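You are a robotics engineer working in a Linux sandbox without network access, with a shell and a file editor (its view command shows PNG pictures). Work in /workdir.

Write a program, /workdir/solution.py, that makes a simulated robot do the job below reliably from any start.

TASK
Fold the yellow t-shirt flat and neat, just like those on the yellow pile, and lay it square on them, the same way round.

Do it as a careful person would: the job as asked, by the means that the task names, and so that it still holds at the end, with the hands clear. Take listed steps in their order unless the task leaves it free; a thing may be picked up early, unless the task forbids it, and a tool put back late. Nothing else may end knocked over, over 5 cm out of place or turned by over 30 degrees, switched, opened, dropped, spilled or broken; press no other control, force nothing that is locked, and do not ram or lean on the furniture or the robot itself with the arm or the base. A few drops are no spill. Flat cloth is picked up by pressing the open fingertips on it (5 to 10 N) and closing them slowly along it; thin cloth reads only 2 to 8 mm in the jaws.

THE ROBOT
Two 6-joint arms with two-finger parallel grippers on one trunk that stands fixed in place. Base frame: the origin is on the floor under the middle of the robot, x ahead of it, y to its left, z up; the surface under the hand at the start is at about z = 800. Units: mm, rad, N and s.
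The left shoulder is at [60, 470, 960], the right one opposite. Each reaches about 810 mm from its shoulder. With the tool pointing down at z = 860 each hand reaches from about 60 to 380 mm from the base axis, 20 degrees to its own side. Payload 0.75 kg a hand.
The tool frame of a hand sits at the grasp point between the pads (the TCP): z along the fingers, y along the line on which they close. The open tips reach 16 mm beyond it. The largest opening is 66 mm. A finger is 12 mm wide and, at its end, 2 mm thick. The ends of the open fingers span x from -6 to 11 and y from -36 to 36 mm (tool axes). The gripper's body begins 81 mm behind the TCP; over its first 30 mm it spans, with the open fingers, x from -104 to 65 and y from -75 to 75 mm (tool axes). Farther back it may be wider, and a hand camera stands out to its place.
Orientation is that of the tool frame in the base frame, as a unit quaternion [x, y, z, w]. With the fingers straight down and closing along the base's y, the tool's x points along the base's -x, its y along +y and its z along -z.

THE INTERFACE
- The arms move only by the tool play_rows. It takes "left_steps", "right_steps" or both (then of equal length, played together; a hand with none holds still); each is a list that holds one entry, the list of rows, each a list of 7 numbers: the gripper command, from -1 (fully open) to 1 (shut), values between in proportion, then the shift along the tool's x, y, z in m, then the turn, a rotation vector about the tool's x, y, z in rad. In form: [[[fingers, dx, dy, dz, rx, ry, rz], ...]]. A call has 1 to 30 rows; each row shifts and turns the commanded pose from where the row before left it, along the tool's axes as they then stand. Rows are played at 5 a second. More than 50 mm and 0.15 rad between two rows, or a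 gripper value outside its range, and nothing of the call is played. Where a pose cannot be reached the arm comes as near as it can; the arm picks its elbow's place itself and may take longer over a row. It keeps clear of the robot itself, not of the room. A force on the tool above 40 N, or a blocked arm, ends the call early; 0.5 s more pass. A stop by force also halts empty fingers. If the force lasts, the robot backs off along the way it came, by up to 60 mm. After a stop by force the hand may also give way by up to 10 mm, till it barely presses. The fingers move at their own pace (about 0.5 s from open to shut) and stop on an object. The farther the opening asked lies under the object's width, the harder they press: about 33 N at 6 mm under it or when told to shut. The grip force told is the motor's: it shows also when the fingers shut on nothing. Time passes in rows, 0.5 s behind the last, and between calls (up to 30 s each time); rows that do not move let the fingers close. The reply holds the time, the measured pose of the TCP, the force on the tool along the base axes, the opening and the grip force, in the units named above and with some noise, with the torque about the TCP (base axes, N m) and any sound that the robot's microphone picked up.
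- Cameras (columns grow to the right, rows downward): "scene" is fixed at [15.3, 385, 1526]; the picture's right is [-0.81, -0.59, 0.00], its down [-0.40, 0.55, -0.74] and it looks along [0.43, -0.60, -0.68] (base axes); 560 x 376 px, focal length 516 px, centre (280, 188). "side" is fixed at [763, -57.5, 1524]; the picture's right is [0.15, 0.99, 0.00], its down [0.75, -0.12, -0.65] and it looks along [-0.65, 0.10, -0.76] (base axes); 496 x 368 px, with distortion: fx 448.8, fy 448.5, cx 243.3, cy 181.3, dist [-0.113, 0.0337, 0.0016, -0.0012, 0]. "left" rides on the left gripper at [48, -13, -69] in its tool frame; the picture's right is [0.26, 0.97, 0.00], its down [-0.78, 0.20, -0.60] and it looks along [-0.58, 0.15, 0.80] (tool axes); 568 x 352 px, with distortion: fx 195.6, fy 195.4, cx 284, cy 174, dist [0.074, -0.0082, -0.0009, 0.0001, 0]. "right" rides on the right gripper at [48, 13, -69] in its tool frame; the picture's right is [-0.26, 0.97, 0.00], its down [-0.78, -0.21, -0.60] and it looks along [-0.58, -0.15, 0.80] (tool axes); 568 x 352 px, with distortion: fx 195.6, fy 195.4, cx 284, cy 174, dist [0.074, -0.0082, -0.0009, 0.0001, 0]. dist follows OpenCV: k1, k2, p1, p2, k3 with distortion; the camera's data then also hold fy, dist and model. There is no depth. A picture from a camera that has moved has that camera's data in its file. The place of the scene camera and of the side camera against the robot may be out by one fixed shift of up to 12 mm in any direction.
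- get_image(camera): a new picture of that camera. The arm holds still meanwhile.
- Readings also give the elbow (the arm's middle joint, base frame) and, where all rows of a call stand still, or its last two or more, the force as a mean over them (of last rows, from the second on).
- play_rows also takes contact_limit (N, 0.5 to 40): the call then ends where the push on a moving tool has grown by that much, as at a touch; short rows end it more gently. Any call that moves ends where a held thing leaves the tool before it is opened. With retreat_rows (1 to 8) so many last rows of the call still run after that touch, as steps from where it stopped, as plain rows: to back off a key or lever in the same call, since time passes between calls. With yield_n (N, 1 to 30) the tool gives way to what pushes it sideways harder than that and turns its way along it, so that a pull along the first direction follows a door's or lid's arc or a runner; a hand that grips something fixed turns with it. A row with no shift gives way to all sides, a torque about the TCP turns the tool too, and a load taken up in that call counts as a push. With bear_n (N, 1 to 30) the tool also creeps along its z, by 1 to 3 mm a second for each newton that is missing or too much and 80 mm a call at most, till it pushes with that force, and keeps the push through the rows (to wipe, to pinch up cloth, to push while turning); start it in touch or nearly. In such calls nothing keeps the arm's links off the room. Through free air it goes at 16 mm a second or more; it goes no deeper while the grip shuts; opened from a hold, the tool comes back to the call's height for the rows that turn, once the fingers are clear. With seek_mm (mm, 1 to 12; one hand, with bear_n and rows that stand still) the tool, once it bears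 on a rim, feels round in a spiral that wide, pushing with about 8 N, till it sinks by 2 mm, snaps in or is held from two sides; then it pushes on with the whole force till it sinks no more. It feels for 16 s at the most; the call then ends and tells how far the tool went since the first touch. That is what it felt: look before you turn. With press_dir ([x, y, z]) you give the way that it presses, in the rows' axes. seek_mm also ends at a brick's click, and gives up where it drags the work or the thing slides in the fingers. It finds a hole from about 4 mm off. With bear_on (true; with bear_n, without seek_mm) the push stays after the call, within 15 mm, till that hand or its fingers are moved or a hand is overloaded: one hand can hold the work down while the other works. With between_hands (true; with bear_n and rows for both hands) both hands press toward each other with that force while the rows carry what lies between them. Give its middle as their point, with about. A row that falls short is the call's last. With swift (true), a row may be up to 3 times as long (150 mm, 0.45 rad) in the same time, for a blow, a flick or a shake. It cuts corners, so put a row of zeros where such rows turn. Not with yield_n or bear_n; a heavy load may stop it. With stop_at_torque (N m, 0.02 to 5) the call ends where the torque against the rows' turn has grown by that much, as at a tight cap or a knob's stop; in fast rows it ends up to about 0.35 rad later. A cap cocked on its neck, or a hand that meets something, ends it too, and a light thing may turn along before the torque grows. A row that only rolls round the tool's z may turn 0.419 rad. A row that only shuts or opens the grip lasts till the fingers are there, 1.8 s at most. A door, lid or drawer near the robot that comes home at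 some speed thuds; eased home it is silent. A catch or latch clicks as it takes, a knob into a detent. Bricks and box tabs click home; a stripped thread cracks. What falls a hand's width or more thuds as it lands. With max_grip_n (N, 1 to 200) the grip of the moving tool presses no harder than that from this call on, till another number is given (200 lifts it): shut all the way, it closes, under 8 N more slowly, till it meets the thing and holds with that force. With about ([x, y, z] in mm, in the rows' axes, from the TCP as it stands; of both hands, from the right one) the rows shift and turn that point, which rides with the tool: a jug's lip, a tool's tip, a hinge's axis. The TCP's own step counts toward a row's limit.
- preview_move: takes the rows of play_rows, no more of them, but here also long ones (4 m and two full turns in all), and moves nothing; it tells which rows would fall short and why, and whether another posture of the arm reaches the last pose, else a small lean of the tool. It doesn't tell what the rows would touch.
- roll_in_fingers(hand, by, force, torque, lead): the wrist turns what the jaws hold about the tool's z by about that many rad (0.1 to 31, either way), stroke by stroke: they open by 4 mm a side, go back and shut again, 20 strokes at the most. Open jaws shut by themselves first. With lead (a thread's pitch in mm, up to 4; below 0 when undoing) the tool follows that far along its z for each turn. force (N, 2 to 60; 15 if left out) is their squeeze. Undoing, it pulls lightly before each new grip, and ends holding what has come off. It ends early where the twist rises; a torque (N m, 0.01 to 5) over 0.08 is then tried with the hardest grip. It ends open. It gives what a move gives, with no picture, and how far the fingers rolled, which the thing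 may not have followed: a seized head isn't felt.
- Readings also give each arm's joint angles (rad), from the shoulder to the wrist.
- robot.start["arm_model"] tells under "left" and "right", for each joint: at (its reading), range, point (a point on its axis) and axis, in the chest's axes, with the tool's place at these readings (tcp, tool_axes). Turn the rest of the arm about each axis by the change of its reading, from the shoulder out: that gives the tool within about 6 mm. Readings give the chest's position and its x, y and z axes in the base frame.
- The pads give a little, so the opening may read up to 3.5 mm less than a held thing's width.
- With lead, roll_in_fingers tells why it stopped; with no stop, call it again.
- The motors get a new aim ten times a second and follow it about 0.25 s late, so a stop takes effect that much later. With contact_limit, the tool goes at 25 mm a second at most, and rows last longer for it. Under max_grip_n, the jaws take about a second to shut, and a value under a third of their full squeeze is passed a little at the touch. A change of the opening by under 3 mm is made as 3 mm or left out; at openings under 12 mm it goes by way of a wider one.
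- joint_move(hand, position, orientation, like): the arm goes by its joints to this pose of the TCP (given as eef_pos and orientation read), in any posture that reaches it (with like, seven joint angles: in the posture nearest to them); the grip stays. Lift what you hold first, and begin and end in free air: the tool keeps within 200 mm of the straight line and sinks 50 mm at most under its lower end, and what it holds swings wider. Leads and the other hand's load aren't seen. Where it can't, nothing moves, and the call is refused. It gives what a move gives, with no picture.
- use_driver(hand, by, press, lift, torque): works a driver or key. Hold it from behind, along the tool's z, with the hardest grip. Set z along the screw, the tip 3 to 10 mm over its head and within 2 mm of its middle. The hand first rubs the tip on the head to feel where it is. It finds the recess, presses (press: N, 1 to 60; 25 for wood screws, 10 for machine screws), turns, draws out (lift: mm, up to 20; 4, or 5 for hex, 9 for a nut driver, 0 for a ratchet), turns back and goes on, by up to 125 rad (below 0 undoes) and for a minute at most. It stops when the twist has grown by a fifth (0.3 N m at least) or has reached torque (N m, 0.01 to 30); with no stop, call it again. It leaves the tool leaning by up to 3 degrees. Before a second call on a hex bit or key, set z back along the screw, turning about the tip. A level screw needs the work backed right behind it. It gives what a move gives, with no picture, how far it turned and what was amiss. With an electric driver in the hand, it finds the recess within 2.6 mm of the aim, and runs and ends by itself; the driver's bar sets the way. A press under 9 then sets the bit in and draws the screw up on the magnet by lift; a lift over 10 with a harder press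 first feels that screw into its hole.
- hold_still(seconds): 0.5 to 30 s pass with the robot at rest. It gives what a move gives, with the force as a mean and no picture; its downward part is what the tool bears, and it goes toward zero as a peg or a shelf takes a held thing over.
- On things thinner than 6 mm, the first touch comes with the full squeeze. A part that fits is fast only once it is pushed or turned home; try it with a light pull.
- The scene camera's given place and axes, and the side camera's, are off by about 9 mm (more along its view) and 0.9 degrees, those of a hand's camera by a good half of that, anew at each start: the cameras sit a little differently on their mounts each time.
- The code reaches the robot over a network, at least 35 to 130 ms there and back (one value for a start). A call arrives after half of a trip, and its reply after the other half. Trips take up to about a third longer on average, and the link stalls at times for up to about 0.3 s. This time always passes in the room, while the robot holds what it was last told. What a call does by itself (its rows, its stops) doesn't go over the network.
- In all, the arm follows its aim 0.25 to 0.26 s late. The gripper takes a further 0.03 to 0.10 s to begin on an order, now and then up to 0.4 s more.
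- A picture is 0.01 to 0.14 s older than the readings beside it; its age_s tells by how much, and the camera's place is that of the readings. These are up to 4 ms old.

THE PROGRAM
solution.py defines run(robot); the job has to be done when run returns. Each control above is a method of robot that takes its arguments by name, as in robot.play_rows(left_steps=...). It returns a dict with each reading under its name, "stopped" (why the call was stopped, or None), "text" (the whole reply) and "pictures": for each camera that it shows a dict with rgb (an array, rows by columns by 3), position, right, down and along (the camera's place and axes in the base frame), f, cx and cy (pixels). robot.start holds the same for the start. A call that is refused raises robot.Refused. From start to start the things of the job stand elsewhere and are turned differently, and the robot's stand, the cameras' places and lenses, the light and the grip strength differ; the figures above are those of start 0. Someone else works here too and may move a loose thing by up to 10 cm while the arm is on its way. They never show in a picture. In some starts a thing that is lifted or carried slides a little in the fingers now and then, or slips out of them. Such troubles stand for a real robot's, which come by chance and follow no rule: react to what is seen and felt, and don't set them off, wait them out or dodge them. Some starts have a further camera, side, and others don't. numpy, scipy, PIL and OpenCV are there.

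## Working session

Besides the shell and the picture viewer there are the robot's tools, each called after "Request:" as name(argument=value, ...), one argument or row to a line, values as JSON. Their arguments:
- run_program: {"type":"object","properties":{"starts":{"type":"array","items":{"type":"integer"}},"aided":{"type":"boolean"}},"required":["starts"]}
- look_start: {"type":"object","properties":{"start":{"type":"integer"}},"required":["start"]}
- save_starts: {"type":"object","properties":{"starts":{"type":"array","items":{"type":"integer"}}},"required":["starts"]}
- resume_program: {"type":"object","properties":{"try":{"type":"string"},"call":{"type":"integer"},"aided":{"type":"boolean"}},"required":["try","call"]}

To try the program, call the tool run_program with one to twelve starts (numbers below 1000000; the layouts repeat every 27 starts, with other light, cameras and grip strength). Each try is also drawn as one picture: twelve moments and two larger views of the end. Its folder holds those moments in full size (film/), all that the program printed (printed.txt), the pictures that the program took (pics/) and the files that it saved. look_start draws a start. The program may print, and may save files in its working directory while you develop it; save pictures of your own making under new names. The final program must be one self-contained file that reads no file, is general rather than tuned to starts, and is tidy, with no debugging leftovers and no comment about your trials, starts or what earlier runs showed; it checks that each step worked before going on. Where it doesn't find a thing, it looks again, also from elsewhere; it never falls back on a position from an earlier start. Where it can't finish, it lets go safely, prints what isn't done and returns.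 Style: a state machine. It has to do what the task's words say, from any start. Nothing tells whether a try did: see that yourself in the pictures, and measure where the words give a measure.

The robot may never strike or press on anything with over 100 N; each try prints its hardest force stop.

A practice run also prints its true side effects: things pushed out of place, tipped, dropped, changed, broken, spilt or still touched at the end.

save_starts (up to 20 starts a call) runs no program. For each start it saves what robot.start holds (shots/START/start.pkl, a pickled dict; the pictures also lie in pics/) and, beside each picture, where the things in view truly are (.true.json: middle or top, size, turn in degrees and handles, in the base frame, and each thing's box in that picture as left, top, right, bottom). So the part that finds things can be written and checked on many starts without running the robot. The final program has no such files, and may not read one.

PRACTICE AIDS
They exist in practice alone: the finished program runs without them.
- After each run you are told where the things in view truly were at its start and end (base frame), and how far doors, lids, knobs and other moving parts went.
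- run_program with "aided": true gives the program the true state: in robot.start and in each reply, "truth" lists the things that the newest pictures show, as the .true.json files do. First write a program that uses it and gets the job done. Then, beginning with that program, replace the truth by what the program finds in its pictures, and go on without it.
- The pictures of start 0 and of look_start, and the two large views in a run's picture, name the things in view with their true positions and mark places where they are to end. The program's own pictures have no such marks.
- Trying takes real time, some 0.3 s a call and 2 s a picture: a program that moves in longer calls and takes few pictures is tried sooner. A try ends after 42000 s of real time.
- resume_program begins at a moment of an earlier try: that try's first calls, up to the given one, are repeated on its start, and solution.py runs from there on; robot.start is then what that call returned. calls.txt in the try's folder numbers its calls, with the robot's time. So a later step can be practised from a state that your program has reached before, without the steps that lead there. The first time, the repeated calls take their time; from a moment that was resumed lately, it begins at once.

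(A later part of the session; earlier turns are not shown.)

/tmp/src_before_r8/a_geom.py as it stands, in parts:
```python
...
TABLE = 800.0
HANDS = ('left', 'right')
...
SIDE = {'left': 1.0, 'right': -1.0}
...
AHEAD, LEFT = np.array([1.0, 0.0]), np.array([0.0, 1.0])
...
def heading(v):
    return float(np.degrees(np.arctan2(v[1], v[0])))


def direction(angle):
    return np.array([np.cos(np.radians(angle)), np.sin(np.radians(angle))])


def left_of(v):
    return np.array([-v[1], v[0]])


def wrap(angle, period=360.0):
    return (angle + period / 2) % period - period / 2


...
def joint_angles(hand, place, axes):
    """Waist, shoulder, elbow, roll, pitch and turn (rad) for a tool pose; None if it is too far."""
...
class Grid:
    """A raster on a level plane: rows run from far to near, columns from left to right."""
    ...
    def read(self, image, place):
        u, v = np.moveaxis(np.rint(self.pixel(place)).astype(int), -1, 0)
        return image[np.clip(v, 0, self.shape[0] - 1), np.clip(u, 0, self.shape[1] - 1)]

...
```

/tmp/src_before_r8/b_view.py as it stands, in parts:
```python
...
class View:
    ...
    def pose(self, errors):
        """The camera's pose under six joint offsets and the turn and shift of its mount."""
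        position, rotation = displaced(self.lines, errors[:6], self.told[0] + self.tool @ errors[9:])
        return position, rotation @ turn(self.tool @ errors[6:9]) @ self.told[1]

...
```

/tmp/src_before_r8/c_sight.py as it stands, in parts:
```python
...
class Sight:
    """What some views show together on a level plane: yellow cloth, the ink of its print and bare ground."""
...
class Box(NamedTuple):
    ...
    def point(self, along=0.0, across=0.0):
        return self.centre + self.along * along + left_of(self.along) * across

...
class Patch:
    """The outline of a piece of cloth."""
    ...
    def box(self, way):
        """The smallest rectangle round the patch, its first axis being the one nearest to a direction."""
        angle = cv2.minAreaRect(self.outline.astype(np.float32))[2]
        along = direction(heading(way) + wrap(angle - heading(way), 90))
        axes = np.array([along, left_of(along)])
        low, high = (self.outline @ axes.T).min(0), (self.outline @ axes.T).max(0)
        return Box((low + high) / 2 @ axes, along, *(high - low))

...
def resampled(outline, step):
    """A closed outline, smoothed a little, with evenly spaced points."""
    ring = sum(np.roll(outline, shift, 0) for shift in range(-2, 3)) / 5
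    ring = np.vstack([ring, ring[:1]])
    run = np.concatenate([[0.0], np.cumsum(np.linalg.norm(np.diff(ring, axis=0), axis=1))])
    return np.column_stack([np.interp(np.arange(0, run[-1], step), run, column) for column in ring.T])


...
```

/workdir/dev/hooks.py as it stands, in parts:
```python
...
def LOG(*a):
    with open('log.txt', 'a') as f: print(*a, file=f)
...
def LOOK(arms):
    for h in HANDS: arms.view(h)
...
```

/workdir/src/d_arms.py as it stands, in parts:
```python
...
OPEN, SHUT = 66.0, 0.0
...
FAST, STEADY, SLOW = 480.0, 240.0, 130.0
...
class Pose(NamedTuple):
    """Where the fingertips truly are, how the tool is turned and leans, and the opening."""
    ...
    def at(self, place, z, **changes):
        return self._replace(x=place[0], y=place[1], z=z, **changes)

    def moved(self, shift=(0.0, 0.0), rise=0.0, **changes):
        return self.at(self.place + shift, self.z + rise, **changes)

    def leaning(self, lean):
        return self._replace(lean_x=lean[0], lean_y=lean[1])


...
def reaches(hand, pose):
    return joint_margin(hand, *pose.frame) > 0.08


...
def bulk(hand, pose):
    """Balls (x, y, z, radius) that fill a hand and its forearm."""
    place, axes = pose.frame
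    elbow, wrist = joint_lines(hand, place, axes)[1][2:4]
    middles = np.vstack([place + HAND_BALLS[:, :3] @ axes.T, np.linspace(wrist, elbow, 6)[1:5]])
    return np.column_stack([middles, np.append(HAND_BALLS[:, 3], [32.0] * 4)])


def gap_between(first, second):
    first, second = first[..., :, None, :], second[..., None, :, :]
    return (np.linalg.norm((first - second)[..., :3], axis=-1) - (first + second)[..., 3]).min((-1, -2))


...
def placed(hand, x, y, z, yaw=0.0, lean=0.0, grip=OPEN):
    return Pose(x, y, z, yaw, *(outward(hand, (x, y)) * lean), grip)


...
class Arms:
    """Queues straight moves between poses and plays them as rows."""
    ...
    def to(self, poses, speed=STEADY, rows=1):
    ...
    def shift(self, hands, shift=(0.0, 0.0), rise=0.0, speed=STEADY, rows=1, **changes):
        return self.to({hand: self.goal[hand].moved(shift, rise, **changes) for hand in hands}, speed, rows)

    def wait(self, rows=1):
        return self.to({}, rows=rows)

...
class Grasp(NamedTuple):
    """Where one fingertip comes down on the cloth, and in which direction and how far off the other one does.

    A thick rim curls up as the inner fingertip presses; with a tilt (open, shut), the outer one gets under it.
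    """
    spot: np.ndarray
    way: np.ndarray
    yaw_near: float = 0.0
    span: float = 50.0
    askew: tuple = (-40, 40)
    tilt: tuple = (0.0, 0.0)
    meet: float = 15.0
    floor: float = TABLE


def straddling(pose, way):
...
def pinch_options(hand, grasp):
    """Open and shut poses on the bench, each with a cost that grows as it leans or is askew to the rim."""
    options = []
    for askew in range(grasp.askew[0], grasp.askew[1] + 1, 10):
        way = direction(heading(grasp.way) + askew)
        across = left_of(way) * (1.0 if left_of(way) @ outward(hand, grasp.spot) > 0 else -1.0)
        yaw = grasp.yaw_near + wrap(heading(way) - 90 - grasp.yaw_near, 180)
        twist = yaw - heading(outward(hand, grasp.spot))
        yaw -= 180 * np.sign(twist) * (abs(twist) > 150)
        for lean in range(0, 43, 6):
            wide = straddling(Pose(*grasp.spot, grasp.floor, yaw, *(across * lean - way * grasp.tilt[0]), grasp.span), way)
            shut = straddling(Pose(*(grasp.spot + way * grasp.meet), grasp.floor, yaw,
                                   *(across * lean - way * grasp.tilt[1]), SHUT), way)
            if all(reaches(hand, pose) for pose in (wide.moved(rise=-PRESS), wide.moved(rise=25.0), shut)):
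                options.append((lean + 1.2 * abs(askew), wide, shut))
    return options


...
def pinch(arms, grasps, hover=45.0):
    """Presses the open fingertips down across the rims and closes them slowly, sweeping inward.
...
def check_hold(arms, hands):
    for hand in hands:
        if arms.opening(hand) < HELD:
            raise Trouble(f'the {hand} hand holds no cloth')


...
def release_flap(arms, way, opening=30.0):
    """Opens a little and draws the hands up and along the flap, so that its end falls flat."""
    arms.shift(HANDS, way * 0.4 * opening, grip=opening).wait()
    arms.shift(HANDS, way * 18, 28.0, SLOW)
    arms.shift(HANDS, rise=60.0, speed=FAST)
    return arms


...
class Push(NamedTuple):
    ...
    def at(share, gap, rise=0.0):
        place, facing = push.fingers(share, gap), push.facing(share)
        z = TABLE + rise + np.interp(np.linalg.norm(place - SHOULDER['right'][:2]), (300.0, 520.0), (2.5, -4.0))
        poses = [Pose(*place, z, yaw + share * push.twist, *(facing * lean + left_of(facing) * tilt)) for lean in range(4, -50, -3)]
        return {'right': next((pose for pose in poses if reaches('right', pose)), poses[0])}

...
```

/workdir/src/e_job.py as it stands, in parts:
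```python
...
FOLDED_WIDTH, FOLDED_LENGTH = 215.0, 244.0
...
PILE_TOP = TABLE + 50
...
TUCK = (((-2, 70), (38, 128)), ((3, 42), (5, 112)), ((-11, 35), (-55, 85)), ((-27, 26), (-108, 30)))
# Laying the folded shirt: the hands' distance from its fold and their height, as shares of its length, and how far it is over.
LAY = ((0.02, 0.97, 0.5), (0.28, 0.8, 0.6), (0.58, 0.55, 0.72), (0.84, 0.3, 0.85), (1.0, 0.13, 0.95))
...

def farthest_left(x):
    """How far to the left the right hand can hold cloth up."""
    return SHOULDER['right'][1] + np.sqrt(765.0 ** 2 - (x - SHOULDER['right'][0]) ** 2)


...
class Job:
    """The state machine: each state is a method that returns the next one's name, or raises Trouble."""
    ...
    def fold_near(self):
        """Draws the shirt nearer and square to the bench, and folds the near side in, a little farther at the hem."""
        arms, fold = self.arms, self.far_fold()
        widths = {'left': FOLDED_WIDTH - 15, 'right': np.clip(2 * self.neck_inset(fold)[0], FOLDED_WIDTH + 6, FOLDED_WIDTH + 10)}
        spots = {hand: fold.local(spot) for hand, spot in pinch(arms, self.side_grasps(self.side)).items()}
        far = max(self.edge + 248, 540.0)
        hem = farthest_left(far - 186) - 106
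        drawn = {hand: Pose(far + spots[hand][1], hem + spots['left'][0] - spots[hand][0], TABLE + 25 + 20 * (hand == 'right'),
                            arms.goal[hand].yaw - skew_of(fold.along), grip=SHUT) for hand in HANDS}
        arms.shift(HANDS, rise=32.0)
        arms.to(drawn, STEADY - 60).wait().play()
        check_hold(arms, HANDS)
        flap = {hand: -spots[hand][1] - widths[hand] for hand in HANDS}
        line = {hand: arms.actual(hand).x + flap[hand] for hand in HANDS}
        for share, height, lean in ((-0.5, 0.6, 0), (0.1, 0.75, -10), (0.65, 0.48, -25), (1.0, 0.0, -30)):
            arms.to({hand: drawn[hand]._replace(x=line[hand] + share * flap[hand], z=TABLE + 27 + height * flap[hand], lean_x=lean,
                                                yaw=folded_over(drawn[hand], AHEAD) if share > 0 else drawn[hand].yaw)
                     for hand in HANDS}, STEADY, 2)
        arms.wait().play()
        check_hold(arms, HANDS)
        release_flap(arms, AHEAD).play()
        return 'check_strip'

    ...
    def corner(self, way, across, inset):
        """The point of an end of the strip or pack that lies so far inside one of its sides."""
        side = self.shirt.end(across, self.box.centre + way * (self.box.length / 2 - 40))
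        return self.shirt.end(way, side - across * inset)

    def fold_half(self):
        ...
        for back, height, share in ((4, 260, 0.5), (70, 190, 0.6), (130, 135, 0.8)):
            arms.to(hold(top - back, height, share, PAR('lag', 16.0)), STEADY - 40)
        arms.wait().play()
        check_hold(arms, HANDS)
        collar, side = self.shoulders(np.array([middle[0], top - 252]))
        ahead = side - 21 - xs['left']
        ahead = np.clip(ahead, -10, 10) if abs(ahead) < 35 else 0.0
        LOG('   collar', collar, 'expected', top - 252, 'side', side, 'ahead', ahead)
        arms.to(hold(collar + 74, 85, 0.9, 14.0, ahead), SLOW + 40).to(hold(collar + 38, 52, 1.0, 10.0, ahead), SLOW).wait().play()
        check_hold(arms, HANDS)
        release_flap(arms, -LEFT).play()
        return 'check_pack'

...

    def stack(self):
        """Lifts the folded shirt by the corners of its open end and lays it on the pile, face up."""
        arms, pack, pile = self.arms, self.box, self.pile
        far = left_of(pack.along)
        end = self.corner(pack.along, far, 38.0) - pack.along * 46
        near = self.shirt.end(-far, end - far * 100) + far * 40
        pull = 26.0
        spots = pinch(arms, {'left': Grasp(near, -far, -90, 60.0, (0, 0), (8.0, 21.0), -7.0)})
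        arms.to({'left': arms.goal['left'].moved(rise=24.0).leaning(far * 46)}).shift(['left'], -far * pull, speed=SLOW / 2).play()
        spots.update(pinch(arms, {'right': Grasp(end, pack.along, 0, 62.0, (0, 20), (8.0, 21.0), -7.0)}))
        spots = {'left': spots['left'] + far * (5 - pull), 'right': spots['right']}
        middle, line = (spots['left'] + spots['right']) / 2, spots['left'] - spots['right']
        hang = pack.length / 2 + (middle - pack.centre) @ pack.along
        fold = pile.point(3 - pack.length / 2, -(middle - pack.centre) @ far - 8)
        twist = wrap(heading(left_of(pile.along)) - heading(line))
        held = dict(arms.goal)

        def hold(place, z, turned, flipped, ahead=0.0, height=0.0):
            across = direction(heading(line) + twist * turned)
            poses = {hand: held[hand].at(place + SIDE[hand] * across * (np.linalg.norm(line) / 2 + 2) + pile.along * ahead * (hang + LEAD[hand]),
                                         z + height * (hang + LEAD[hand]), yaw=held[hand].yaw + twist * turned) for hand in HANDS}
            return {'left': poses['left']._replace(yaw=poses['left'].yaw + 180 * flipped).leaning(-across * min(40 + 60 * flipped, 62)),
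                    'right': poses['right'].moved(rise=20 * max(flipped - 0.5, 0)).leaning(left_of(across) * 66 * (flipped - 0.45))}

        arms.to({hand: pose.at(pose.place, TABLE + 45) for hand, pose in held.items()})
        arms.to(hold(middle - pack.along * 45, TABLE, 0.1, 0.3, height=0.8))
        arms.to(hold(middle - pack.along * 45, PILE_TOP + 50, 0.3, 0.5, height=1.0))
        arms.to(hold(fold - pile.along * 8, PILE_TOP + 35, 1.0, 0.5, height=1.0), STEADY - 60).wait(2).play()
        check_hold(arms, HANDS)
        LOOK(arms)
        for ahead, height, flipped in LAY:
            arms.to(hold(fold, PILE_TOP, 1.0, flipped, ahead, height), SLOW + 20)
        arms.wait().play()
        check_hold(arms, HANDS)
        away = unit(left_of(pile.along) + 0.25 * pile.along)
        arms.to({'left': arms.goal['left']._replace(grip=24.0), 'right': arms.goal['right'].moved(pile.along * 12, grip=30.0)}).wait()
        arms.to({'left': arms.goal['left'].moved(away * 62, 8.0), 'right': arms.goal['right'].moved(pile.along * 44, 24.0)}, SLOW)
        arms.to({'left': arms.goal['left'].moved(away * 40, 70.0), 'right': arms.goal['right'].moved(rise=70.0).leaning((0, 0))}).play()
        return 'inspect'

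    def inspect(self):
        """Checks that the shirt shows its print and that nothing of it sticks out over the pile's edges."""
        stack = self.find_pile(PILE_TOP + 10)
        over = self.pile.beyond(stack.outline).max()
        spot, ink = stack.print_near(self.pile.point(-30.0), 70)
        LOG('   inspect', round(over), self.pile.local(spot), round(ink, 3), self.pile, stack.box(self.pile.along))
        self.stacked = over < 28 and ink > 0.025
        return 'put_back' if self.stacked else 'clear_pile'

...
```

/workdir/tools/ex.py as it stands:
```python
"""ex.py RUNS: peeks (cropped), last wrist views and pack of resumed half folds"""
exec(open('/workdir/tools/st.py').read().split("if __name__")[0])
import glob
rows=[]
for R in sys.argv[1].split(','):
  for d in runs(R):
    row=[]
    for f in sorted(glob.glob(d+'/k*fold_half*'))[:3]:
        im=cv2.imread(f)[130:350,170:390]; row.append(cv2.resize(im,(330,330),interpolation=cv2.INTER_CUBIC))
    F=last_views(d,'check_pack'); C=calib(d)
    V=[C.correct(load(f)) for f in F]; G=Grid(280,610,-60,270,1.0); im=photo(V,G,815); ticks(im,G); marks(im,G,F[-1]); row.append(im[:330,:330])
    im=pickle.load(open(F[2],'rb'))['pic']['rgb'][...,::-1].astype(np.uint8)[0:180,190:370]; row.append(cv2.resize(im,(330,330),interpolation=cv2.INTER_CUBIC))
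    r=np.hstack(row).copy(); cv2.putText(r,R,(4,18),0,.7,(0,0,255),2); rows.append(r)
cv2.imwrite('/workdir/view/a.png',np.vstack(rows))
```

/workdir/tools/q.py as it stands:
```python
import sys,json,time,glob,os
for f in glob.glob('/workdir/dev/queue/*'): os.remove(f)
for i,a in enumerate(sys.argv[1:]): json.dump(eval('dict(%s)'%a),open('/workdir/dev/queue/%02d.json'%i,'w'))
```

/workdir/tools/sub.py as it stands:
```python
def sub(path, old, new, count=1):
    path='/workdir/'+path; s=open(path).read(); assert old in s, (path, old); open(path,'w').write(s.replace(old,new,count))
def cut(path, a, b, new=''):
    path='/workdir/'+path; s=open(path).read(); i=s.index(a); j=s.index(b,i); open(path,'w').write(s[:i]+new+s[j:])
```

```bash
cd /workdir; export OMP_NUM_THREADS=1; cp src/e_job.py /tmp/e_job_sidepinch.py
python3 - <<'E'
exec(open('/workdir/tools/sub.py').read())
J='src/e_job.py'
cut(J,"    def stack(self):","    def inspect(self):",'''    def stack(self):
        """Lifts the folded shirt by the corners of its open end and lays it on the pile, face up."""
        arms, pack, pile = self.arms, self.box, self.pile
        far = left_of(pack.along)
        grasps = {hand: Grasp(self.corner(pack.along, -SIDE[hand] * far, PAR('inset', 36.0)) - pack.along * PAR('bite', 47.0), pack.along,
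                              0, 62.0, (0, 20 * (hand == 'right')), (8.0, 21.0), -7.0) for hand in HANDS}
        spots = pinch(arms, {'left': grasps['left']})
        arms.shift(['left'], rise=15.0).to({'left': arms.goal['left'].moved(rise=18.0).leaning((far + pack.along) * 30)}).play()
        spots.update(pinch(arms, {'right': grasps['right']}))
        middle, line = (spots['left'] + spots['right']) / 2, spots['left'] - spots['right']
        hang = pack.length / 2 + (middle - pack.centre) @ pack.along + PAR('extra', 14.0)
        fold = pile.point(-FOLDED_LENGTH / 2 - PAR('back', 8.0), (pack.centre - middle) @ far)
        twist = wrap(heading(left_of(pile.along)) - heading(line))
        yaws = {hand: arms.goal[hand].yaw for hand in HANDS}

        def hold(place, z, turned, lean=0.0):
            across = direction(heading(line) + twist * turned)
            return {hand: Pose(*(place + SIDE[hand] * across * (np.linalg.norm(line) / 2 + 2)), z, yaws[hand] + twist * turned,
                               *(left_of(across) * lean - SIDE[hand] * across * 12), SHUT) for hand in HANDS}

        arms.to({hand: pose.at(pose.place, TABLE + 45) for hand, pose in arms.goal.items()})
        arms.to(hold(middle - pack.along * 45, TABLE + 0.8 * hang, 0.1))
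        arms.to(hold(middle - pack.along * 45, PILE_TOP + hang + 50, 0.3))
        arms.to(hold(fold, PILE_TOP + hang + 35, 1.0), STEADY - 60).wait(2).play()
        check_hold(arms, HANDS)
        LOOK(arms)
        for ahead, height, lean in LAY:
            arms.to(hold(fold + pile.along * ahead * hang, PILE_TOP + height * hang, 1.0, lean), SLOW + 20)
        arms.wait().play()
        check_hold(arms, HANDS)
        release_flap(arms, pile.along).play()
        return 'inspect'

''')
cut(J,"# Laying the folded shirt:","\n\ndef farthest_left",'''# Laying the folded shirt: the hands' distance from its fold and their height, as shares of its length, and how they lean back.
LAY = ((0.02, 0.97, 3), (0.28, 0.8, 10), (0.58, 0.55, 18), (0.82, 0.33, 26), (0.97, 0.18, 30))
''')
sub(J,"arms.to(hold(collar + 74, 85, 0.9, 14.0, ahead), SLOW + 40).to(hold(collar + 38, 52, 1.0, 10.0, ahead), SLOW).wait().play()",
 "arms.to(hold(collar + 86, 88, 0.9, 12.0, ahead), SLOW + 40).to(hold(collar + PAR('hem', 52), 52, 1.0, 4.0, ahead), SLOW).wait().play()")
sub(J,"far = max(self.edge + 248, 540.0)","far = max(self.edge + 230, 540.0)")
E
cat > /tmp/t2.py <<'E'
import sys
exec(''.join(open('/workdir/src/'+f).read() for f in ('a_geom.py','b_view.py','c_sight.py','d_arms.py','e_job.py')))
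np.set_printoptions(precision=0,suppress=True,linewidth=200)
PAR=lambda n,d:d; LOOK=lambda a:None; LOG=lambda *a:None
def play(self,pressing=False):
    for i,r in enumerate(self.queue):
        g=gap_between(bulk('left',r['left']),bulk('right',r['right']))
        if verbose and (i%3==0 or i==len(self.queue)-1): print('  ',np.array(r['left'][:6]),np.array(r['right'][:6]),'gap %d'%g,'low',np.array([(bulk(h,r[h])[:6,2]-bulk(h,r[h])[:6,3]).min() for h in HANDS]), np.degrees(joint_angles('left',*r['left'].frame))[3:])
        global worst; worst=min(worst,g)
        for h in HANDS:
            q=joint_angles(h,*r[h].frame)
            if h in last: 
                global jump; jump=max(jump,np.degrees(np.abs(q-last[h])).max())
            last[h]=q
    global rows; rows+=len(self.queue); self.queue=[]
    if verbose: print()
Arms.play=play; Arms.opening=lambda s,h:5.; Arms.force=lambda s,h:np.array([0,0,9.])
for k,(cx,px,ang) in enumerate(((432,391,5),(432,395,-12),(432,405,14),(445,395,0),(490,425,0),(490,425,-10),(490,425,10))):
    verbose=k in (0,4); worst=999; jump=0; rows=0; last={}
    J=Job.__new__(Job); A=J.arms=Arms.__new__(Arms); A.queue=[]; A.goal={'left':placed('left',290,440,1100),'right':placed('right',400,-150,1150,80)}
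    J.box=Box(np.array([cx,112.]),-LEFT,244,224); J.pile=Box(np.array([px,-180.]),direction(ang),240,212)
    S=Sight([],Grid(150,950,-850,460,2.)); S.seen[:]=True
    J.shirt=Patch(S,resampled(np.vstack([np.linspace(J.box.point(a,b),J.box.point(c,d),60) for a,b,c,d in((122,112,122,-112),(122,-112,-122,-112),(-122,-112,-122,112),(-122,112,122,112))]),2))
    try: J.stack()
    except Trouble as e: print(e)
    print(cx,px,ang,'worst gap',round(worst),'jump',round(jump),'rows',rows)
E
python3 /tmp/t2.py
```

```text
   [ 301.  368. 1065.    0.   -0.    1.] [ 400. -150. 1150.   80.    0.    0.] gap 345 low [1125. 1210.] [  1.  94. -24.]Traceback (most recent call last):
  File "/tmp/t2.py", line 24, in <module>
    try: J.stack()
         ~~~~~~~^^
  File "<string>", line 1495, in stack
  File "<string>", line 890, in pinch
  File "/tmp/t2.py", line 13, in play
    global jump; jump=max(jump,np.degrees(np.abs(q-last[h])).max())
                                                 ~^~~~~~~~
TypeError: unsupported operand type(s) for -: 'NoneType' and 'NoneType'
```

```bash
cd /workdir; export OMP_NUM_THREADS=1; sed -i "s/placed('right',400,-150,1150,80)/placed('right',380,-200,1130,80,10)/" /tmp/t2.py; python3 /tmp/t2.py
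```

```text
   [ 301.  368. 1065.    0.   -0.    1.] [ 380. -200. 1130.   80.    8.    6.] gap 396 low [1125. 1182.] [  1.  94. -24.]
   [336. 151. 960.   0.  -0.   5.] [ 380. -200. 1130.   80.    8.    6.] gap 203 low [1019. 1182.] [  3.  83. -51.]
   [358.   6. 849.   0.  -0.   8.] [ 380. -200. 1130.   80.    8.    6.] gap 138 low [ 908. 1182.] [  4.  92. -59.]

   [358.   7. 832.   0.  -0.   8.] [ 380. -200. 1130.   80.    8.    6.] gap 149 low [ 891. 1182.] [  4.  89. -59.]
   [357.   9. 796.   0.  -0.   8.] [ 380. -200. 1130.   80.    8.    6.] gap 172 low [ 855. 1182.] [  4.  84. -60.]

   [357.   9. 796.   0.  -0.   8.] [ 380. -200. 1130.   80.    8.    6.] gap 172 low [ 855. 1182.] [  4.  84. -60.]
   [357.  23. 795.   0.  -0.  13.] [ 380. -200. 1130.   80.    8.    6.] gap 173 low [ 853. 1182.] [  7.  88. -60.]
   [357.  37. 793.   0.  -0.  18.] [ 380. -200. 1130.   80.    8.    6.] gap 175 low [ 849. 1182.] [  9.  93. -60.]
   [357.  47. 792.   0.  -0.  21.] [ 380. -200. 1130.   80.    8.    6.] gap 177 low [ 846. 1182.] [ 11.  96. -60.]

   [357.  47. 807.   0.  -0.  21.] [ 380. -200. 1130.   80.    8.    6.] gap 166 low [ 861. 1182.] [ 11.  97. -60.]
   [357.  47. 814.   0.  11.   2.] [ 380. -200. 1130.   80.    8.    6.] gap 218 low [ 863. 1182.] [ 12.  60. -65.]
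   [357.  47. 820.   0.  22. -17.] [ 380. -200. 1130.   80.    8.    6.] gap 280 low [ 852. 1182.] [ 24.  26. -78.]
   [357.  47. 825.   0.  30. -30.] [ 380. -200. 1130.   80.    8.    6.] gap 302 low [ 840. 1182.] [  92.    9. -147.]

   [357.  47. 825.   0.  30. -30.] [ 408. -159. 1083.   64.   11.    7.] gap 249 low [ 840. 1132.] [  92.    9. -147.]
   [357.  47. 825.   0.  30. -30.] [491. -35. 941.  16.  21.   8.] gap 97 low [840. 977.] [  92.    9. -147.]
   [357.  47. 825.   0.  30. -30.] [519.   6. 854.   0.  24.   8.] gap 62 low [840. 886.] [  92.    9. -147.]

   [357.  47. 825.   0.  30. -30.] [518.   5. 836.   0.  24.   8.] gap 63 low [840. 868.] [  92.    9. -147.]
   [357.  47. 825.   0.  30. -30.] [517.   4. 801.   0.  24.   8.] gap 71 low [840. 833.] [  92.    9. -147.]

   [357.  47. 825.   0.  30. -30.] [517.   4. 801.   0.  24.   8.] gap 71 low [840. 833.] [  92.    9. -147.]
   [357.  47. 825.   0.  30. -30.] [516.  18. 799.   0.  24.  13.] gap 68 low [840. 830.] [  92.    9. -147.]
   [357.  47. 825.   0.  30. -30.] [516.  32. 797.   0.  24.  18.] gap 64 low [840. 827.] [  92.    9. -147.]
   [357.  47. 825.   0.  30. -30.] [516.  41. 796.   0.  24.  21.] gap 62 low [840. 824.] [  92.    9. -147.]

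   [357.  47. 835.   0.  30. -30.] [516.  41. 821.   0.  24.  21.] gap 59 low [850. 849.] [  82.    9. -137.]
   [356.  70. 907.  -4.  25. -16.] [513.  56. 907.  -4.  20.  28.] gap 49 low [935. 938.] [ 21.  36. -69.]
   [ 357.   99. 1004.  -13.   18.   -4.] [ 507.   65. 1004.  -13.   18.   38.] gap 38 low [1045. 1022.] [ 13.  72. -47.]
   [ 362.  116. 1111.  -26.   11.   -5.] [ 502.   48. 1111.  -26.   23.   45.] gap 49 low [1159. 1111.] [  5.  97. -25.]
   [ 335.   58. 1107.  -40.   10.  -12.] [ 444.  -31. 1107.  -40.   17.   37.] gap 52 low [1152. 1129.] [  2.  92. -16.]
   [ 308.    1. 1104.  -55.    9.  -18.] [ 385. -110. 1104.  -55.   11.   28.] gap 50 low [1142. 1146.] [-0. 88. -7.]
   [ 281.  -56. 1100.  -70.    8.  -24.] [ 327. -190. 1100.  -70.    5.   20.] gap 58 low [1130. 1161.] [-2. 83.  4.]
   [ 255. -114. 1096.  -85.    7.  -31.] [ 268. -269. 1096.  -85.   -1.   12.] gap 76 low [1118. 1164.] [-3. 80. 14.]
   [ 255. -114. 1096.  -85.    7.  -31.] [ 268. -269. 1096.  -85.   -1.   12.] gap 76 low [1118. 1164.] [-3. 80. 14.]

   [ 257. -113. 1075.  -85.    5.  -29.] [ 270. -269. 1075.  -85.   -3.   12.] gap 72 low [1101. 1143.] [-5. 80. 15.]
   [ 295. -110. 1031.  -85.   -0.  -29.] [ 309. -265. 1031.  -85.   -9.   11.] gap 69 low [1057. 1098.] [-13.  78.  21.]
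   [ 356. -105.  984.  -85.   -5.  -32.] [ 369. -260.  984.  -85.  -16.   11.] gap 76 low [1006. 1043.] [-22.  76.  30.]
   [ 410. -100.  935.  -85.   -7.  -38.] [ 424. -255.  935.  -85.  -24.   10.] gap 92 low [947. 983.] [-32.  68.  41.]
   [459. -96. 888. -85.  -7. -46.] [ 472. -251.  888.  -85.  -31.    9.] gap 111 low [888. 925.] [-41.  62.  53.]
   [459. -96. 888. -85.  -7. -46.] [ 472. -251.  888.  -85.  -31.    9.] gap 111 low [888. 925.] [-41.  62.  53.]

   [471. -95. 888. -85.  -6. -47.] [ 484. -250.  888.  -85.  -31.    9.] gap 115 low [886. 925.] [-43.  62.  54.]
   [488. -93. 916. -85.  -2. -52.] [ 502. -249.  916.  -85.  -29.   10.] gap 121 low [906. 956.] [-46.  57.  58.]
   [488. -93. 976. -85.  -1. -54.] [ 502. -249.  976.  -85.  -24.   13.] gap 125 low [ 963. 1024.] [-44.  62.  53.]

432 391 5 worst gap 39 jump 53 rows 91
432 395 -12 worst gap 38 jump 53 rows 93
432 405 14 worst gap 37 jump 53 rows 90
445 395 0 worst gap 39 jump 53 rows 92
   [ 313.  368. 1065.    0.    3.    1.] [ 380. -200. 1130.   80.    8.    6.] gap 395 low [1123. 1182.] [  2.  91. -24.]
   [380. 151. 962.   0.  12.   5.] [ 380. -200. 1130.   80.    8.    6.] gap 204 low [1010. 1182.] [ 13.  76. -54.]
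   [425.   6. 853.   0.  18.   8.] [ 380. -200. 1130.   80.    8.    6.] gap 142 low [ 893. 1182.] [ 20.  82. -61.]

   [424.   7. 835.   0.  18.   8.] [ 380. -200. 1130.   80.    8.    6.] gap 153 low [ 875. 1182.] [ 20.  79. -62.]
   [423.   9. 800.   0.  18.   8.] [ 380. -200. 1130.   80.    8.    6.] gap 177 low [ 840. 1182.] [ 20.  74. -64.]

   [423.   9. 800.   0.  18.   8.] [ 380. -200. 1130.   80.    8.    6.] gap 177 low [ 840. 1182.] [ 20.  74. -64.]
   [423.  23. 798.   0.  18.  13.] [ 380. -200. 1130.   80.    8.    6.] gap 178 low [ 837. 1182.] [ 22.  79. -64.]
   [423.  37. 796.   0.  18.  18.] [ 380. -200. 1130.   80.    8.    6.] gap 180 low [ 834. 1182.] [ 25.  84. -64.]
   [422.  46. 795.   0.  18.  21.] [ 380. -200. 1130.   80.    8.    6.] gap 182 low [ 831. 1182.] [ 26.  86. -63.]

   [422.  46. 810.   0.  18.  21.] [ 380. -200. 1130.   80.    8.    6.] gap 171 low [ 846. 1182.] [ 26.  88. -62.]
   [422.  46. 818.   0.  23.  -1.] [ 380. -200. 1130.   80.    8.    6.] gap 226 low [ 852. 1182.] [ 24.  52. -70.]
   [422.  46. 826.   0.  28. -23.] [ 380. -200. 1130.   80.    8.    6.] gap 281 low [ 847. 1182.] [ 29.  17. -78.]
   [422.  46. 828.   0.  30. -30.] [ 380. -200. 1130.   80.    8.    6.] gap 292 low [ 843. 1182.] [ 45.   6. -95.]

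   [422.  46. 828.   0.  30. -30.] [ 420. -158. 1083.   66.   13.    8.] gap 233 low [ 843. 1130.] [ 45.   6. -95.]
   [422.  46. 828.   0.  30. -30.] [541. -34. 942.  24.  29.  13.] gap 87 low [843. 965.] [ 45.   6. -95.]
   [422.  46. 828.   0.  30. -30.] [581.   8. 855.  10.  34.  14.] gap 48 low [843. 870.] [ 45.   6. -95.]

   [422.  46. 828.   0.  30. -30.] [581.   7. 838.  10.  34.  14.] gap 51 low [843. 853.] [ 45.   6. -95.]
   [422.  46. 828.   0.  30. -30.] [579.   6. 802.  10.  34.  14.] gap 55 low [843. 817.] [ 45.   6. -95.]

   [422.  46. 828.   0.  30. -30.] [579.   6. 802.  10.  34.  14.] gap 55 low [843. 817.] [ 45.   6. -95.]
   [422.  46. 828.   0.  30. -30.] [576.  19. 801.  10.  33.  19.] gap 52 low [843. 815.] [ 45.   6. -95.]
   [422.  46. 828.   0.  30. -30.] [573.  33. 799.  10.  32.  24.] gap 49 low [843. 812.] [ 45.   6. -95.]
   [422.  46. 828.   0.  30. -30.] [572.  42. 798.  10.  32.  27.] gap 47 low [843. 809.] [ 45.   6. -95.]

   [422.  46. 845.   0.  30. -30.] [572.  42. 845.  10.  32.  27.] gap 41 low [860. 856.] [ 32.   8. -81.]
   [413.  94. 969.  -9.  18. -12.] [567.  70. 969.   1.  26.  43.] gap 40 low [1007.  975.] [  7.  57. -43.]
   [ 419.  112. 1075.  -22.   13.   -7.] [ 561.   52. 1075.  -12.   31.   48.] gap 45 low [1121. 1064.] [  4.  89. -24.]
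   [ 401.   84. 1109.  -37.   10.  -10.] [ 519.   -0. 1109.  -27.   27.   44.] gap 50 low [1155. 1105.] [  2.  99. -12.]
   [ 372.   33. 1105.  -51.   10.  -16.] [ 458.  -71. 1105.  -41.   20.   35.] gap 59 low [1146. 1125.] [-1. 93. -3.]
   [ 343.  -18. 1102.  -66.    9.  -22.] [ 397. -141. 1102.  -56.   12.   27.] gap 61 low [1135. 1145.] [-4. 87.  7.]
   [ 314.  -68. 1098.  -80.    9.  -28.] [ 336. -211. 1098.  -70.    5.   18.] gap 68 low [1124. 1162.] [-5. 81. 17.]
   [ 295. -102. 1096.  -90.    8.  -32.] [ 295. -258. 1096.  -80.    0.   12.] gap 79 low [1116. 1164.] [-5. 77. 24.]
   [ 295. -102. 1096.  -90.    8.  -32.] [ 295. -258. 1096.  -80.    0.   12.] gap 79 low [1116. 1164.] [-5. 77. 24.]

   [ 297. -102. 1075.  -90.    6.  -30.] [ 297. -258. 1075.  -80.   -1.   12.] gap 74 low [1099. 1143.] [-7. 78. 25.]
   [ 336. -102. 1031.  -90.    1.  -31.] [ 336. -258. 1031.  -80.   -8.   12.] gap 75 low [1054. 1099.] [-14.  77.  30.]
   [ 396. -102.  984.  -90.   -1.  -37.] [ 396. -258.  984.  -80.  -15.   12.] gap 90 low [ 998. 1045.] [-24.  68.  41.]
   [ 451. -102.  935.  -90.   -1.  -44.] [ 451. -258.  935.  -80.  -23.   12.] gap 109 low [938. 985.] [-34.  62.  52.]
   [ 500. -102.  888.  -90.    0.  -52.] [ 500. -258.  888.  -80.  -30.   12.] gap 121 low [878. 927.] [-44.  55.  63.]
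   [ 500. -102.  888.  -90.    0.  -52.] [ 500. -258.  888.  -80.  -30.   12.] gap 121 low [878. 927.] [-44.  55.  63.]

   [ 512. -102.  888.  -90.    3.  -55.] [ 512. -258.  888.  -80.  -30.   12.] gap 124 low [873. 927.] [-48.  51.  68.]
   [ 530. -102.  916.  -90.    7.  -59.] [ 530. -258.  916.  -80.  -25.   14.] gap 131 low [893. 963.] [-52.  48.  72.]
   [ 530. -102.  976.  -90.    9.  -63.] [ 530. -258.  976.  -80.  -19.   17.] gap 137 low [ 947. 1029.] [-53.  47.  71.]

490 425 0 worst gap 40 jump 32 rows 89
490 425 -10 worst gap 42 jump 32 rows 90
490 425 10 worst gap 39 jump 32 rows 88
```

```bash
cd /workdir; export OMP_NUM_THREADS=1; cat > /tmp/t1.py <<'E'
exec(''.join(open('/workdir/src/'+f).read() for f in ('a_geom.py','b_view.py','c_sight.py','d_arms.py')))
np.set_printoptions(precision=0,suppress=True,linewidth=200)
for dx in (0,25,58):
    xl,xr,y=357+dx,508+dx,38
    way=-LEFT
    orr=pinch_options('right',Grasp(np.array([xr,y]),way,0,62.,(0,20),(8.,21.),-7.))
    orr.sort(key=lambda o:o[0]); r=orr[0]; print(dx,'right',np.array(r[1][:6]))
    for z,yaw in ((828,0),(828,25)):
      print('z',z,'yaw',yaw)
      for ly in (0,-10,-20,-30,-45):
        row=[]
        for lx in (0,15,30,40,50):
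            p=Pose(xl,y+7,z,yaw,lx,ly,0); b=bulk('left',p)
            row.append('%4d/%3d/p%3d%s'%(min(gap_between(b,bulk('right',q)) for q in r[1:]),(b[:6,2]-b[:6,3]).min()-800,np.degrees(joint_angles('left',*p.frame)[4]),' ' if reaches('left',p) else 'X'))
        print('   ly',ly,*row)
E
python3 /tmp/t1.py
```

```text
0 right [519.   7. 809.   0.  24.   8.]
z 828 yaw 0
   ly 0  -18/ 88/p 68     1/ 72/p 56    18/ 52/p 49    38/ 37/p 49    60/ 20/p 53 
   ly -10  -17/ 86/p 56    18/ 71/p 42    37/ 51/p 35    54/ 36/p 37    68/ 19/p 43 
   ly -20  -10/ 82/p 44    22/ 67/p 28    56/ 48/p 21    64/ 33/p 26    69/ 17/p 36 
   ly -30    0/ 66/p 35    29/ 61/p 16    61/ 42/p  9    66/ 28/p 21X   71/ 12/p 35X
   ly -45   21/ 38/p 32    43/ 35/p 18    64/ 27/p-21    68/ 17/p-32    73/  2/p-45 
z 828 yaw 25
   ly 0   -5/ 88/p 68    22/ 73/p 56    50/ 54/p 49    61/ 40/p 49    66/ 24/p 53 
   ly -10    3/ 90/p 56    28/ 76/p 42    55/ 57/p 35    62/ 42/p 37    68/ 26/p 43 
   ly -20   15/ 84/p 44    39/ 75/p 28    59/ 57/p 21    64/ 42/p 26    69/ 26/p 36X
   ly -30   29/ 69/p 35    49/ 60/p 16    61/ 45/p  9X   66/ 33/p 21X   71/ 18/p 35 
   ly -45   36/ 42/p 32    56/ 34/p 18    64/ 20/p-21    68/  9/p-32    73/ -4/p-45 
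25 right [544.   7. 810.   0.  30.   8.]
z 828 yaw 0
   ly 0  -19/ 88/p 71    -6/ 72/p 57     4/ 52/p 49    20/ 37/p 48    41/ 20/p 51 
   ly -10  -19/ 86/p 58    13/ 71/p 43    25/ 51/p 35    39/ 36/p 36    57/ 19/p 41 
   ly -20  -13/ 82/p 47    17/ 67/p 30    48/ 48/p 20    59/ 33/p 24    63/ 17/p 34 
   ly -30   -2/ 66/p 38    23/ 61/p 18    53/ 42/p  7    60/ 28/p 19X   65/ 12/p 33X
   ly -45   18/ 38/p 35    38/ 35/p 19    58/ 27/p-19    62/ 17/p-30    66/  2/p-43 
z 828 yaw 25
   ly 0  -18/ 88/p 71     1/ 73/p 57    28/ 54/p 49    47/ 40/p 48    60/ 24/p 51 
   ly -10   -9/ 90/p 58     9/ 76/p 43    35/ 57/p 35    53/ 42/p 36    62/ 26/p 41 
   ly -20    5/ 84/p 47    22/ 75/p 30    45/ 57/p 20    59/ 42/p 24    63/ 26/p 34X
   ly -30   21/ 69/p 38    37/ 60/p 18    55/ 45/p  7    60/ 33/p 19X   65/ 18/p 33 
   ly -45   27/ 42/p 35    50/ 34/p 19    58/ 20/p-19    62/  9/p-30    66/ -4/p-43 
58 right [576.   7. 811.   0.  42.   8.]
z 828 yaw 0
   ly 0  -46/ 88/p 75   -22/ 72/p 60   -10/ 52/p 50    -3/ 37/p 47    11/ 20/p 49 
   ly -10  -32/ 86/p 62   -13/ 71/p 46    11/ 51/p 35    19/ 36/p 34    30/ 19/p 39 
   ly -20  -15/ 82/p 51     0/ 67/p 32    22/ 48/p 20    38/ 33/p 22    51/ 17/p 31 
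   ly -30    0/ 66/p 42    16/ 61/p 22    35/ 42/p  5    50/ 28/p 16X   56/ 12/p-29 
   ly -45   17/ 38/p 38    32/ 35/p 21    49/ 27/p-17    54/ 17/p-27    57/  2/p-40 
z 828 yaw 25
   ly 0  -47/ 88/p 75   -38/ 73/p 60   -13/ 54/p 50     5/ 40/p 47    23/ 24/p 49 
   ly -10  -30/ 90/p 62   -24/ 76/p 46    -3/ 57/p 35    13/ 42/p 34    30/ 26/p 39 
   ly -20  -12/ 84/p 51    -7/ 75/p 32     9/ 57/p 20    25/ 42/p 22    41/ 26/p 31X
   ly -30    7/ 69/p 42    11/ 60/p 22    26/ 45/p  5    39/ 33/p 16X   54/ 18/p-29 
   ly -45   14/ 42/p 38    38/ 34/p 21    49/ 20/p-17    54/  9/p-27    57/ -4/p-40 
```

```bash
cd /workdir; export OMP_NUM_THREADS=1; python3 - <<'E'
exec(open('/workdir/tools/sub.py').read())
J='src/e_job.py'; D='src/d_arms.py'
sub(D,"    floor: float = TABLE\n","    floor: float = TABLE\n    lean: int = 0\n")
sub(D,"for lean in range(0, 43, 6):","for lean in range(grasp.lean, 43, 6):")
sub(J,"(8.0, 21.0), -7.0) for hand in HANDS}","(8.0, 21.0), -7.0, lean=18) for hand in HANDS}")
sub(J,"leaning((far + pack.along) * 30)","leaning(far * 40 + pack.along * 13)")
E
python3 /tmp/t2.py | grep worst; python3 tools/q.py; tools/build.sh r8;python3 tools/dry.py dev/d3.py | tail -1
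```

```text
432 391 5 worst gap 39 jump 27 rows 87
432 395 -12 worst gap 38 jump 27 rows 89
432 405 14 worst gap 37 jump 27 rows 86
445 395 0 worst gap 39 jump 27 rows 88
490 425 0 worst gap 40 jump 32 rows 87
490 425 -10 worst gap 41 jump 32 rows 88
490 425 10 worst gap 39 jump 32 rows 86
built
['pick_up 13 >trail', 'trail 3 >take_tail', 'take_tail 11 >spread', 'spread 7 >assess', 'assess 2 >cross', 'assess 1 >cross', 'cross 5 >spread', 'spread 7 >assess', 'assess 2 >lay_flat', 'lay_flat 16 >assess', 'assess 4 >fold_near', 'fold_near 11 >check_strip', 'check_strip 4 >fold_half', 'fold_half 14 >check_pack', 'check_pack 4 >fetch_pile', 'fetch_pile 27 >stack', 'stack 0 >?', 'inspect 8 >clear_pile', 'clear_pile 22 >put_back', 'put_back 12 >assess'] 171.8
```

Request:
resume_program(
  try="runs/027_start86",
  call=109,
  aided=true,
)

```text
start 86: the program ran to its end; ended at 249 s after 64 calls; force stops 0; side effects: shirt board was pushed out of place; picture: runs/032_start86/film.png
truly, at the start (base frame, mm): yellow t-shirt middle [454.0, -85.0, 832.0], its own corners (two of the hem, then the upper outer ends) [[442.0, -25.0, 801.0], [481.0, -82.0, 801.0], [429.0, -188.0, 804.0], [414.0, -107.0, 801.0]], the middle of its top edge [419.0, -94.0, 859.0], 18% lying open
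truly, at the end (base frame, mm): yellow t-shirt middle [374.0, -204.0, 869.0], its own corners (two of the hem, then the upper outer ends) [[494.0, -87.0, 863.0], [534.0, -201.0, 878.0], [348.0, -257.0, 894.0], [364.0, -182.0, 877.0]], the middle of its top edge [428.0, -277.0, 863.0], 30% lying open; folded yellow t-shirt middle [409.0, -177.0, 840.0], turned -86.0 degrees; unstapled canvas middle [420.0, 500.0, 810.0], turned 90.0 degrees; folded yellow t-shirt middle [410.0, -182.0, 819.0], turned -88.0 degrees; shirt board middle [408.0, -184.0, 804.0], turned -87.0 degrees; staple gun lever middle [625.0, 527.0, 937.0], turned to -0.0 degrees (shut 0.0, open 22.0)
truly, parts that move: staple gun lever turns from 0 (shut) to 22 (open) degrees: -0 at the start, -0 to -0 on the way, -0 at the end; hair dryer switch turns from -12 (shut) to 12 (open) degrees: -12 at the start, -12 to -12 on the way, -12 at the end; sharpener button slides from 0 (shut) to 4 (open) mm: -0 at the start, -0 to -0 on the way, -0 at the end; shavings tray slides from 0 (shut) to 55 (open) mm: 0 at the start, 0 to 0 on the way, 0 at the end
restored /workdir/runs/029_start86/s109_fold_half.pk 0.0
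157 fold_half | 162 check_pack | 216 fetch_pile | 240 stack | 249 inspect |
```

```bash
cd /workdir; export OMP_NUM_THREADS=1; sed -n '/collar/,/== fetch/p;/== stack/,$p' runs/032_start86/log.txt | cut -c1-220; python3 tools/hang.py runs/032_start86; cp view/a.png view/b.png; python3 tools/sk.py 032
```

```text
   collar -18.76417814630929 expected -16.76417814630929 side 541.0 ahead -1.5755820207292572
  #119 rows=6 t=155.7 dt=2.0 wall=336
      l [520, 37, 852, -2, 3, -15] err=[ 2.3 -0.9  3.9] F=[-6.1  5.7 -0.4] open=4.0
      r [355, 33, 852, -32, 36, 21] err=[-0.4  3.4  3.4] F=[ 1.3  5.  -1.1] open=3.0   
      peek truth [[374, 29, 835], [484, 32, 878], [380, 86, 805], [470, 108, 815]] neck [442.0, 6.0, 802.0] top 878.0
  #121 rows=5 t=157.3 dt=1.6 wall=376
      l [520, 7, 940, -2, 10, -22] err=[2.  0.5 4.7] F=[ 0.   0.8 -0.8] open=30.0
      r [355, 3, 940, -32, 36, 21] err=[-1.7  0.   1.9] F=[-1.1 -0.9 -1.7] open=30.0   
== check_pack call 121 t 157.3
   truth [[351, 19, 809], [483, 3, 815], [380, 86, 805], [469, 110, 815]] neck [442.0, 6.0, 802.0] top 847.0 corners [[332, 239, 817], [322, 17, 809], [535, 8, 805], [533, 228, 815]]
  #122 rows=6 t=159.2 dt=1.9 wall=389
      l [262, 135, 1165, 0, 2, -3] err=[-1.   1.7  4. ] F=[-1.6  1.2 -2.5] open=66.0
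      r [262, -135, 1165, 0, 2, 3] err=[-0.8 -1.6  3.9] F=[-2.  -4.  -5.1] open=66.0   
  #125 rows=8 t=161.6 dt=2.4 wall=400
      l [382, 200, 1115, -90, 4, -3] err=[-0.6  0.8  3.6] F=[0.8 0.  2.1] open=66.0
      r [382, -200, 1115, 90, 4, 3] err=[ 1.8 -0.8  4.8] F=[0.1 0.3 1.4] open=66.0   
   square [426.9 112.7] [  1.2 252.  230.6  88.8]
== fetch_pile call 127 t 161.6
== stack call 151 t 215.8
   truth [[351, 19, 809], [478, 0, 814], [380, 86, 805], [469, 109, 815]] neck [441.0, 6.0, 802.0] top 847.0 corners [[332, 239, 817], [322, 17, 809], [534, 6, 806], [533, 227, 815]]
   board truth [408.0, -184.0, 804.0] 3.0 top [409.0, -177.0, 840.0] -86.0 seen (array([ 408. , -187.9]), 2)
  #152 rows=6 t=217.8 dt=2.0 wall=663
      l [367, 20, 853, 1, 18, 8] err=[-1.4  0.8  1.6] F=[-1.9  4.5  0. ] open=63.0   
  #153 rows=3 t=218.9 dt=1.1 wall=678
      l [365, 23, 800, 1, 18, 8] err=[ 1.3 -4.3  7.7] F=[-0.3 -0.5  3.4] open=63.2   
  #154 rows=10 t=221.5 dt=2.6 wall=740
      l [363, 61, 792, 1, 18, 21] err=[ 2.6 -8.5 16.2] F=[-1.5 -0.2 12.1] open=5.8   
  #155 rows=6 t=223.8 dt=2.3 wall=794
      l [363, 61, 825, 1, 40, -12] err=[ 0.2 -0.7  0.9] F=[ 1.8 -3.3 -1.7] open=3.6   
      peek truth [[349, 66, 837], [475, 0, 815], [378, 87, 806], [468, 109, 815]] neck [436.0, 6.0, 802.0] top 852.0
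  #157 rows=7 t=225.8 dt=2.0 wall=846
      l [363, 61, 825, 1, 40, -12] err=[-0.1 -0.6  1.1] F=[ 2.5 -3.1 -1.1] open=3.6
      r [519, 10, 854, 1, 24, 9] err=[0.7 2.2 6.5] F=[2.  2.  0.9] open=63.0   
  #158 rows=3 t=227.0 dt=1.2 wall=880
      l [363, 61, 825, 1, 40, -12] err=[-0.3 -1.3  0.6] F=[ 1.1 -0.9  0.8] open=3.6
      r [517, 8, 801, 1, 24, 9] err=[0.7 2.9 6.2] F=[1.5 0.9 1.6] open=63.0   
  #159 rows=10 t=229.6 dt=2.6 wall=960
      l [363, 61, 825, 1, 40, -12] err=[-0.9 -0.7  0. ] F=[-0.3 -1.2  0.2] open=3.6
      r [513, 42, 787, 1, 24, 22] err=[ 5.8  4.7 17. ] F=[2.6 0.8 9.2] open=8.4   
      peek truth [[348, 66, 836], [489, 26, 823], [380, 85, 806], [469, 107, 816]] neck [446.0, 22.0, 802.0] top 851.0
  #161 rows=22 t=234.7 dt=5.1 wall=1089
      l [272, -114, 1092, -82, 7, -31] err=[0.6 1.3 3.1] F=[-0.6  4.  -2.6] open=3.6
      r [280, -271, 1092, -82, -1, 12] err=[0.5 1.9 1.1] F=[3.1 2.4 1.4] open=7.4   
      peek truth [[268, -98, 1107], [259, -249, 1120], [230, -258, 977], [279, -208, 1016]] neck [260.0, -285.0, 1059.0] top 1126.0
  #165 rows=14 t=238.2 dt=3.5 wall=1197
      l [473, -104, 887, -82, -4, -49] err=[1.2 0.2 4.7] F=[ 1.  -0.4  1.4] open=3.6
      r [481, -260, 887, -82, -31, 10] err=[-0.5  2.4  1.4] F=[-6.1 -1.9 -0.8] open=7.4   
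      peek truth [[472, -84, 901], [482, -234, 934], [351, -255, 897], [365, -181, 875]] neck [437.0, -274.0, 883.0] top 934.0
  #167 rows=5 t=239.9 dt=1.7 wall=1245
      l [502, -102, 975, -82, 4, -59] err=[1.4 0.5 2.6] F=[ 5.2 -5.5  0.5] open=29.6
      r [511, -259, 975, -82, -23, 14] err=[0.8 1.3 1.4] F=[-1.7 -0.3 -0.9] open=30.4   
== inspect call 167 t 239.9
   truth [[494, -87, 863], [534, -201, 878], [348, -257, 894], [364, -182, 877]] neck [428.0, -277.0, 863.0] top 905.0 corners [[257, -162, 871], [325, -319, 862], [523, -263, 855], [497, -54, 866]]
   board truth [408.0, -184.0, 804.0] 3.0 top [409.0, -177.0, 840.0] -86.0 seen (array([ 408. , -187.9]), 2)
  #168 rows=15 t=243.6 dt=3.7 wall=1268
      l [292, 440, 1100, 0, 0, 0] err=[ 1.3  1.4 -2.1] F=[ 2.8 -1.5  1.5] open=65.6
      r [298, -188, 1150, 0, 0, 0] err=[ 1.8 -0.3  1.4] F=[ 0.2 -0.4 -3.1] open=66.0   
  #170 rows=8 t=245.9 dt=2.3 wall=1277
      r [418, -263, 1150, 90, 0, 0] err=[0.8 0.2 3. ] F=[-5.1 -2.8 -4.7] open=66.0   
  #172 rows=13 t=249.2 dt=3.3 wall=1291
      r [418, -153, 1150, -80, 7, 7] err=[1.8 1.  3.2] F=[-4.7 -3.8 -5.2] open=66.0   
   inspect 43 [-76.6  26.6] 0.038 Box(centre=array([ 405.9, -182.5]), along=array([1. , 0.1]), length=np.float64(232.71983300942446), width=np.float64(211.7729993843872)) Box(centre=array([ 390.8, -192.1]), along=array([
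== clear_pile call 173 t 249.2
   truth [[494, -87, 863], [534, -201, 878], [348, -257, 894], [364, -182, 877]] neck [428.0, -277.0, 863.0] top 905.0 corners [[257, -162, 871], [325, -319, 862], [523, -263, 855], [497, -54, 865]]
   board truth [408.0, -184.0, 804.0] 3.0 top [409.0, -177.0, 840.0] -86.0 seen (array([ 408. , -187.9]), 2)
```

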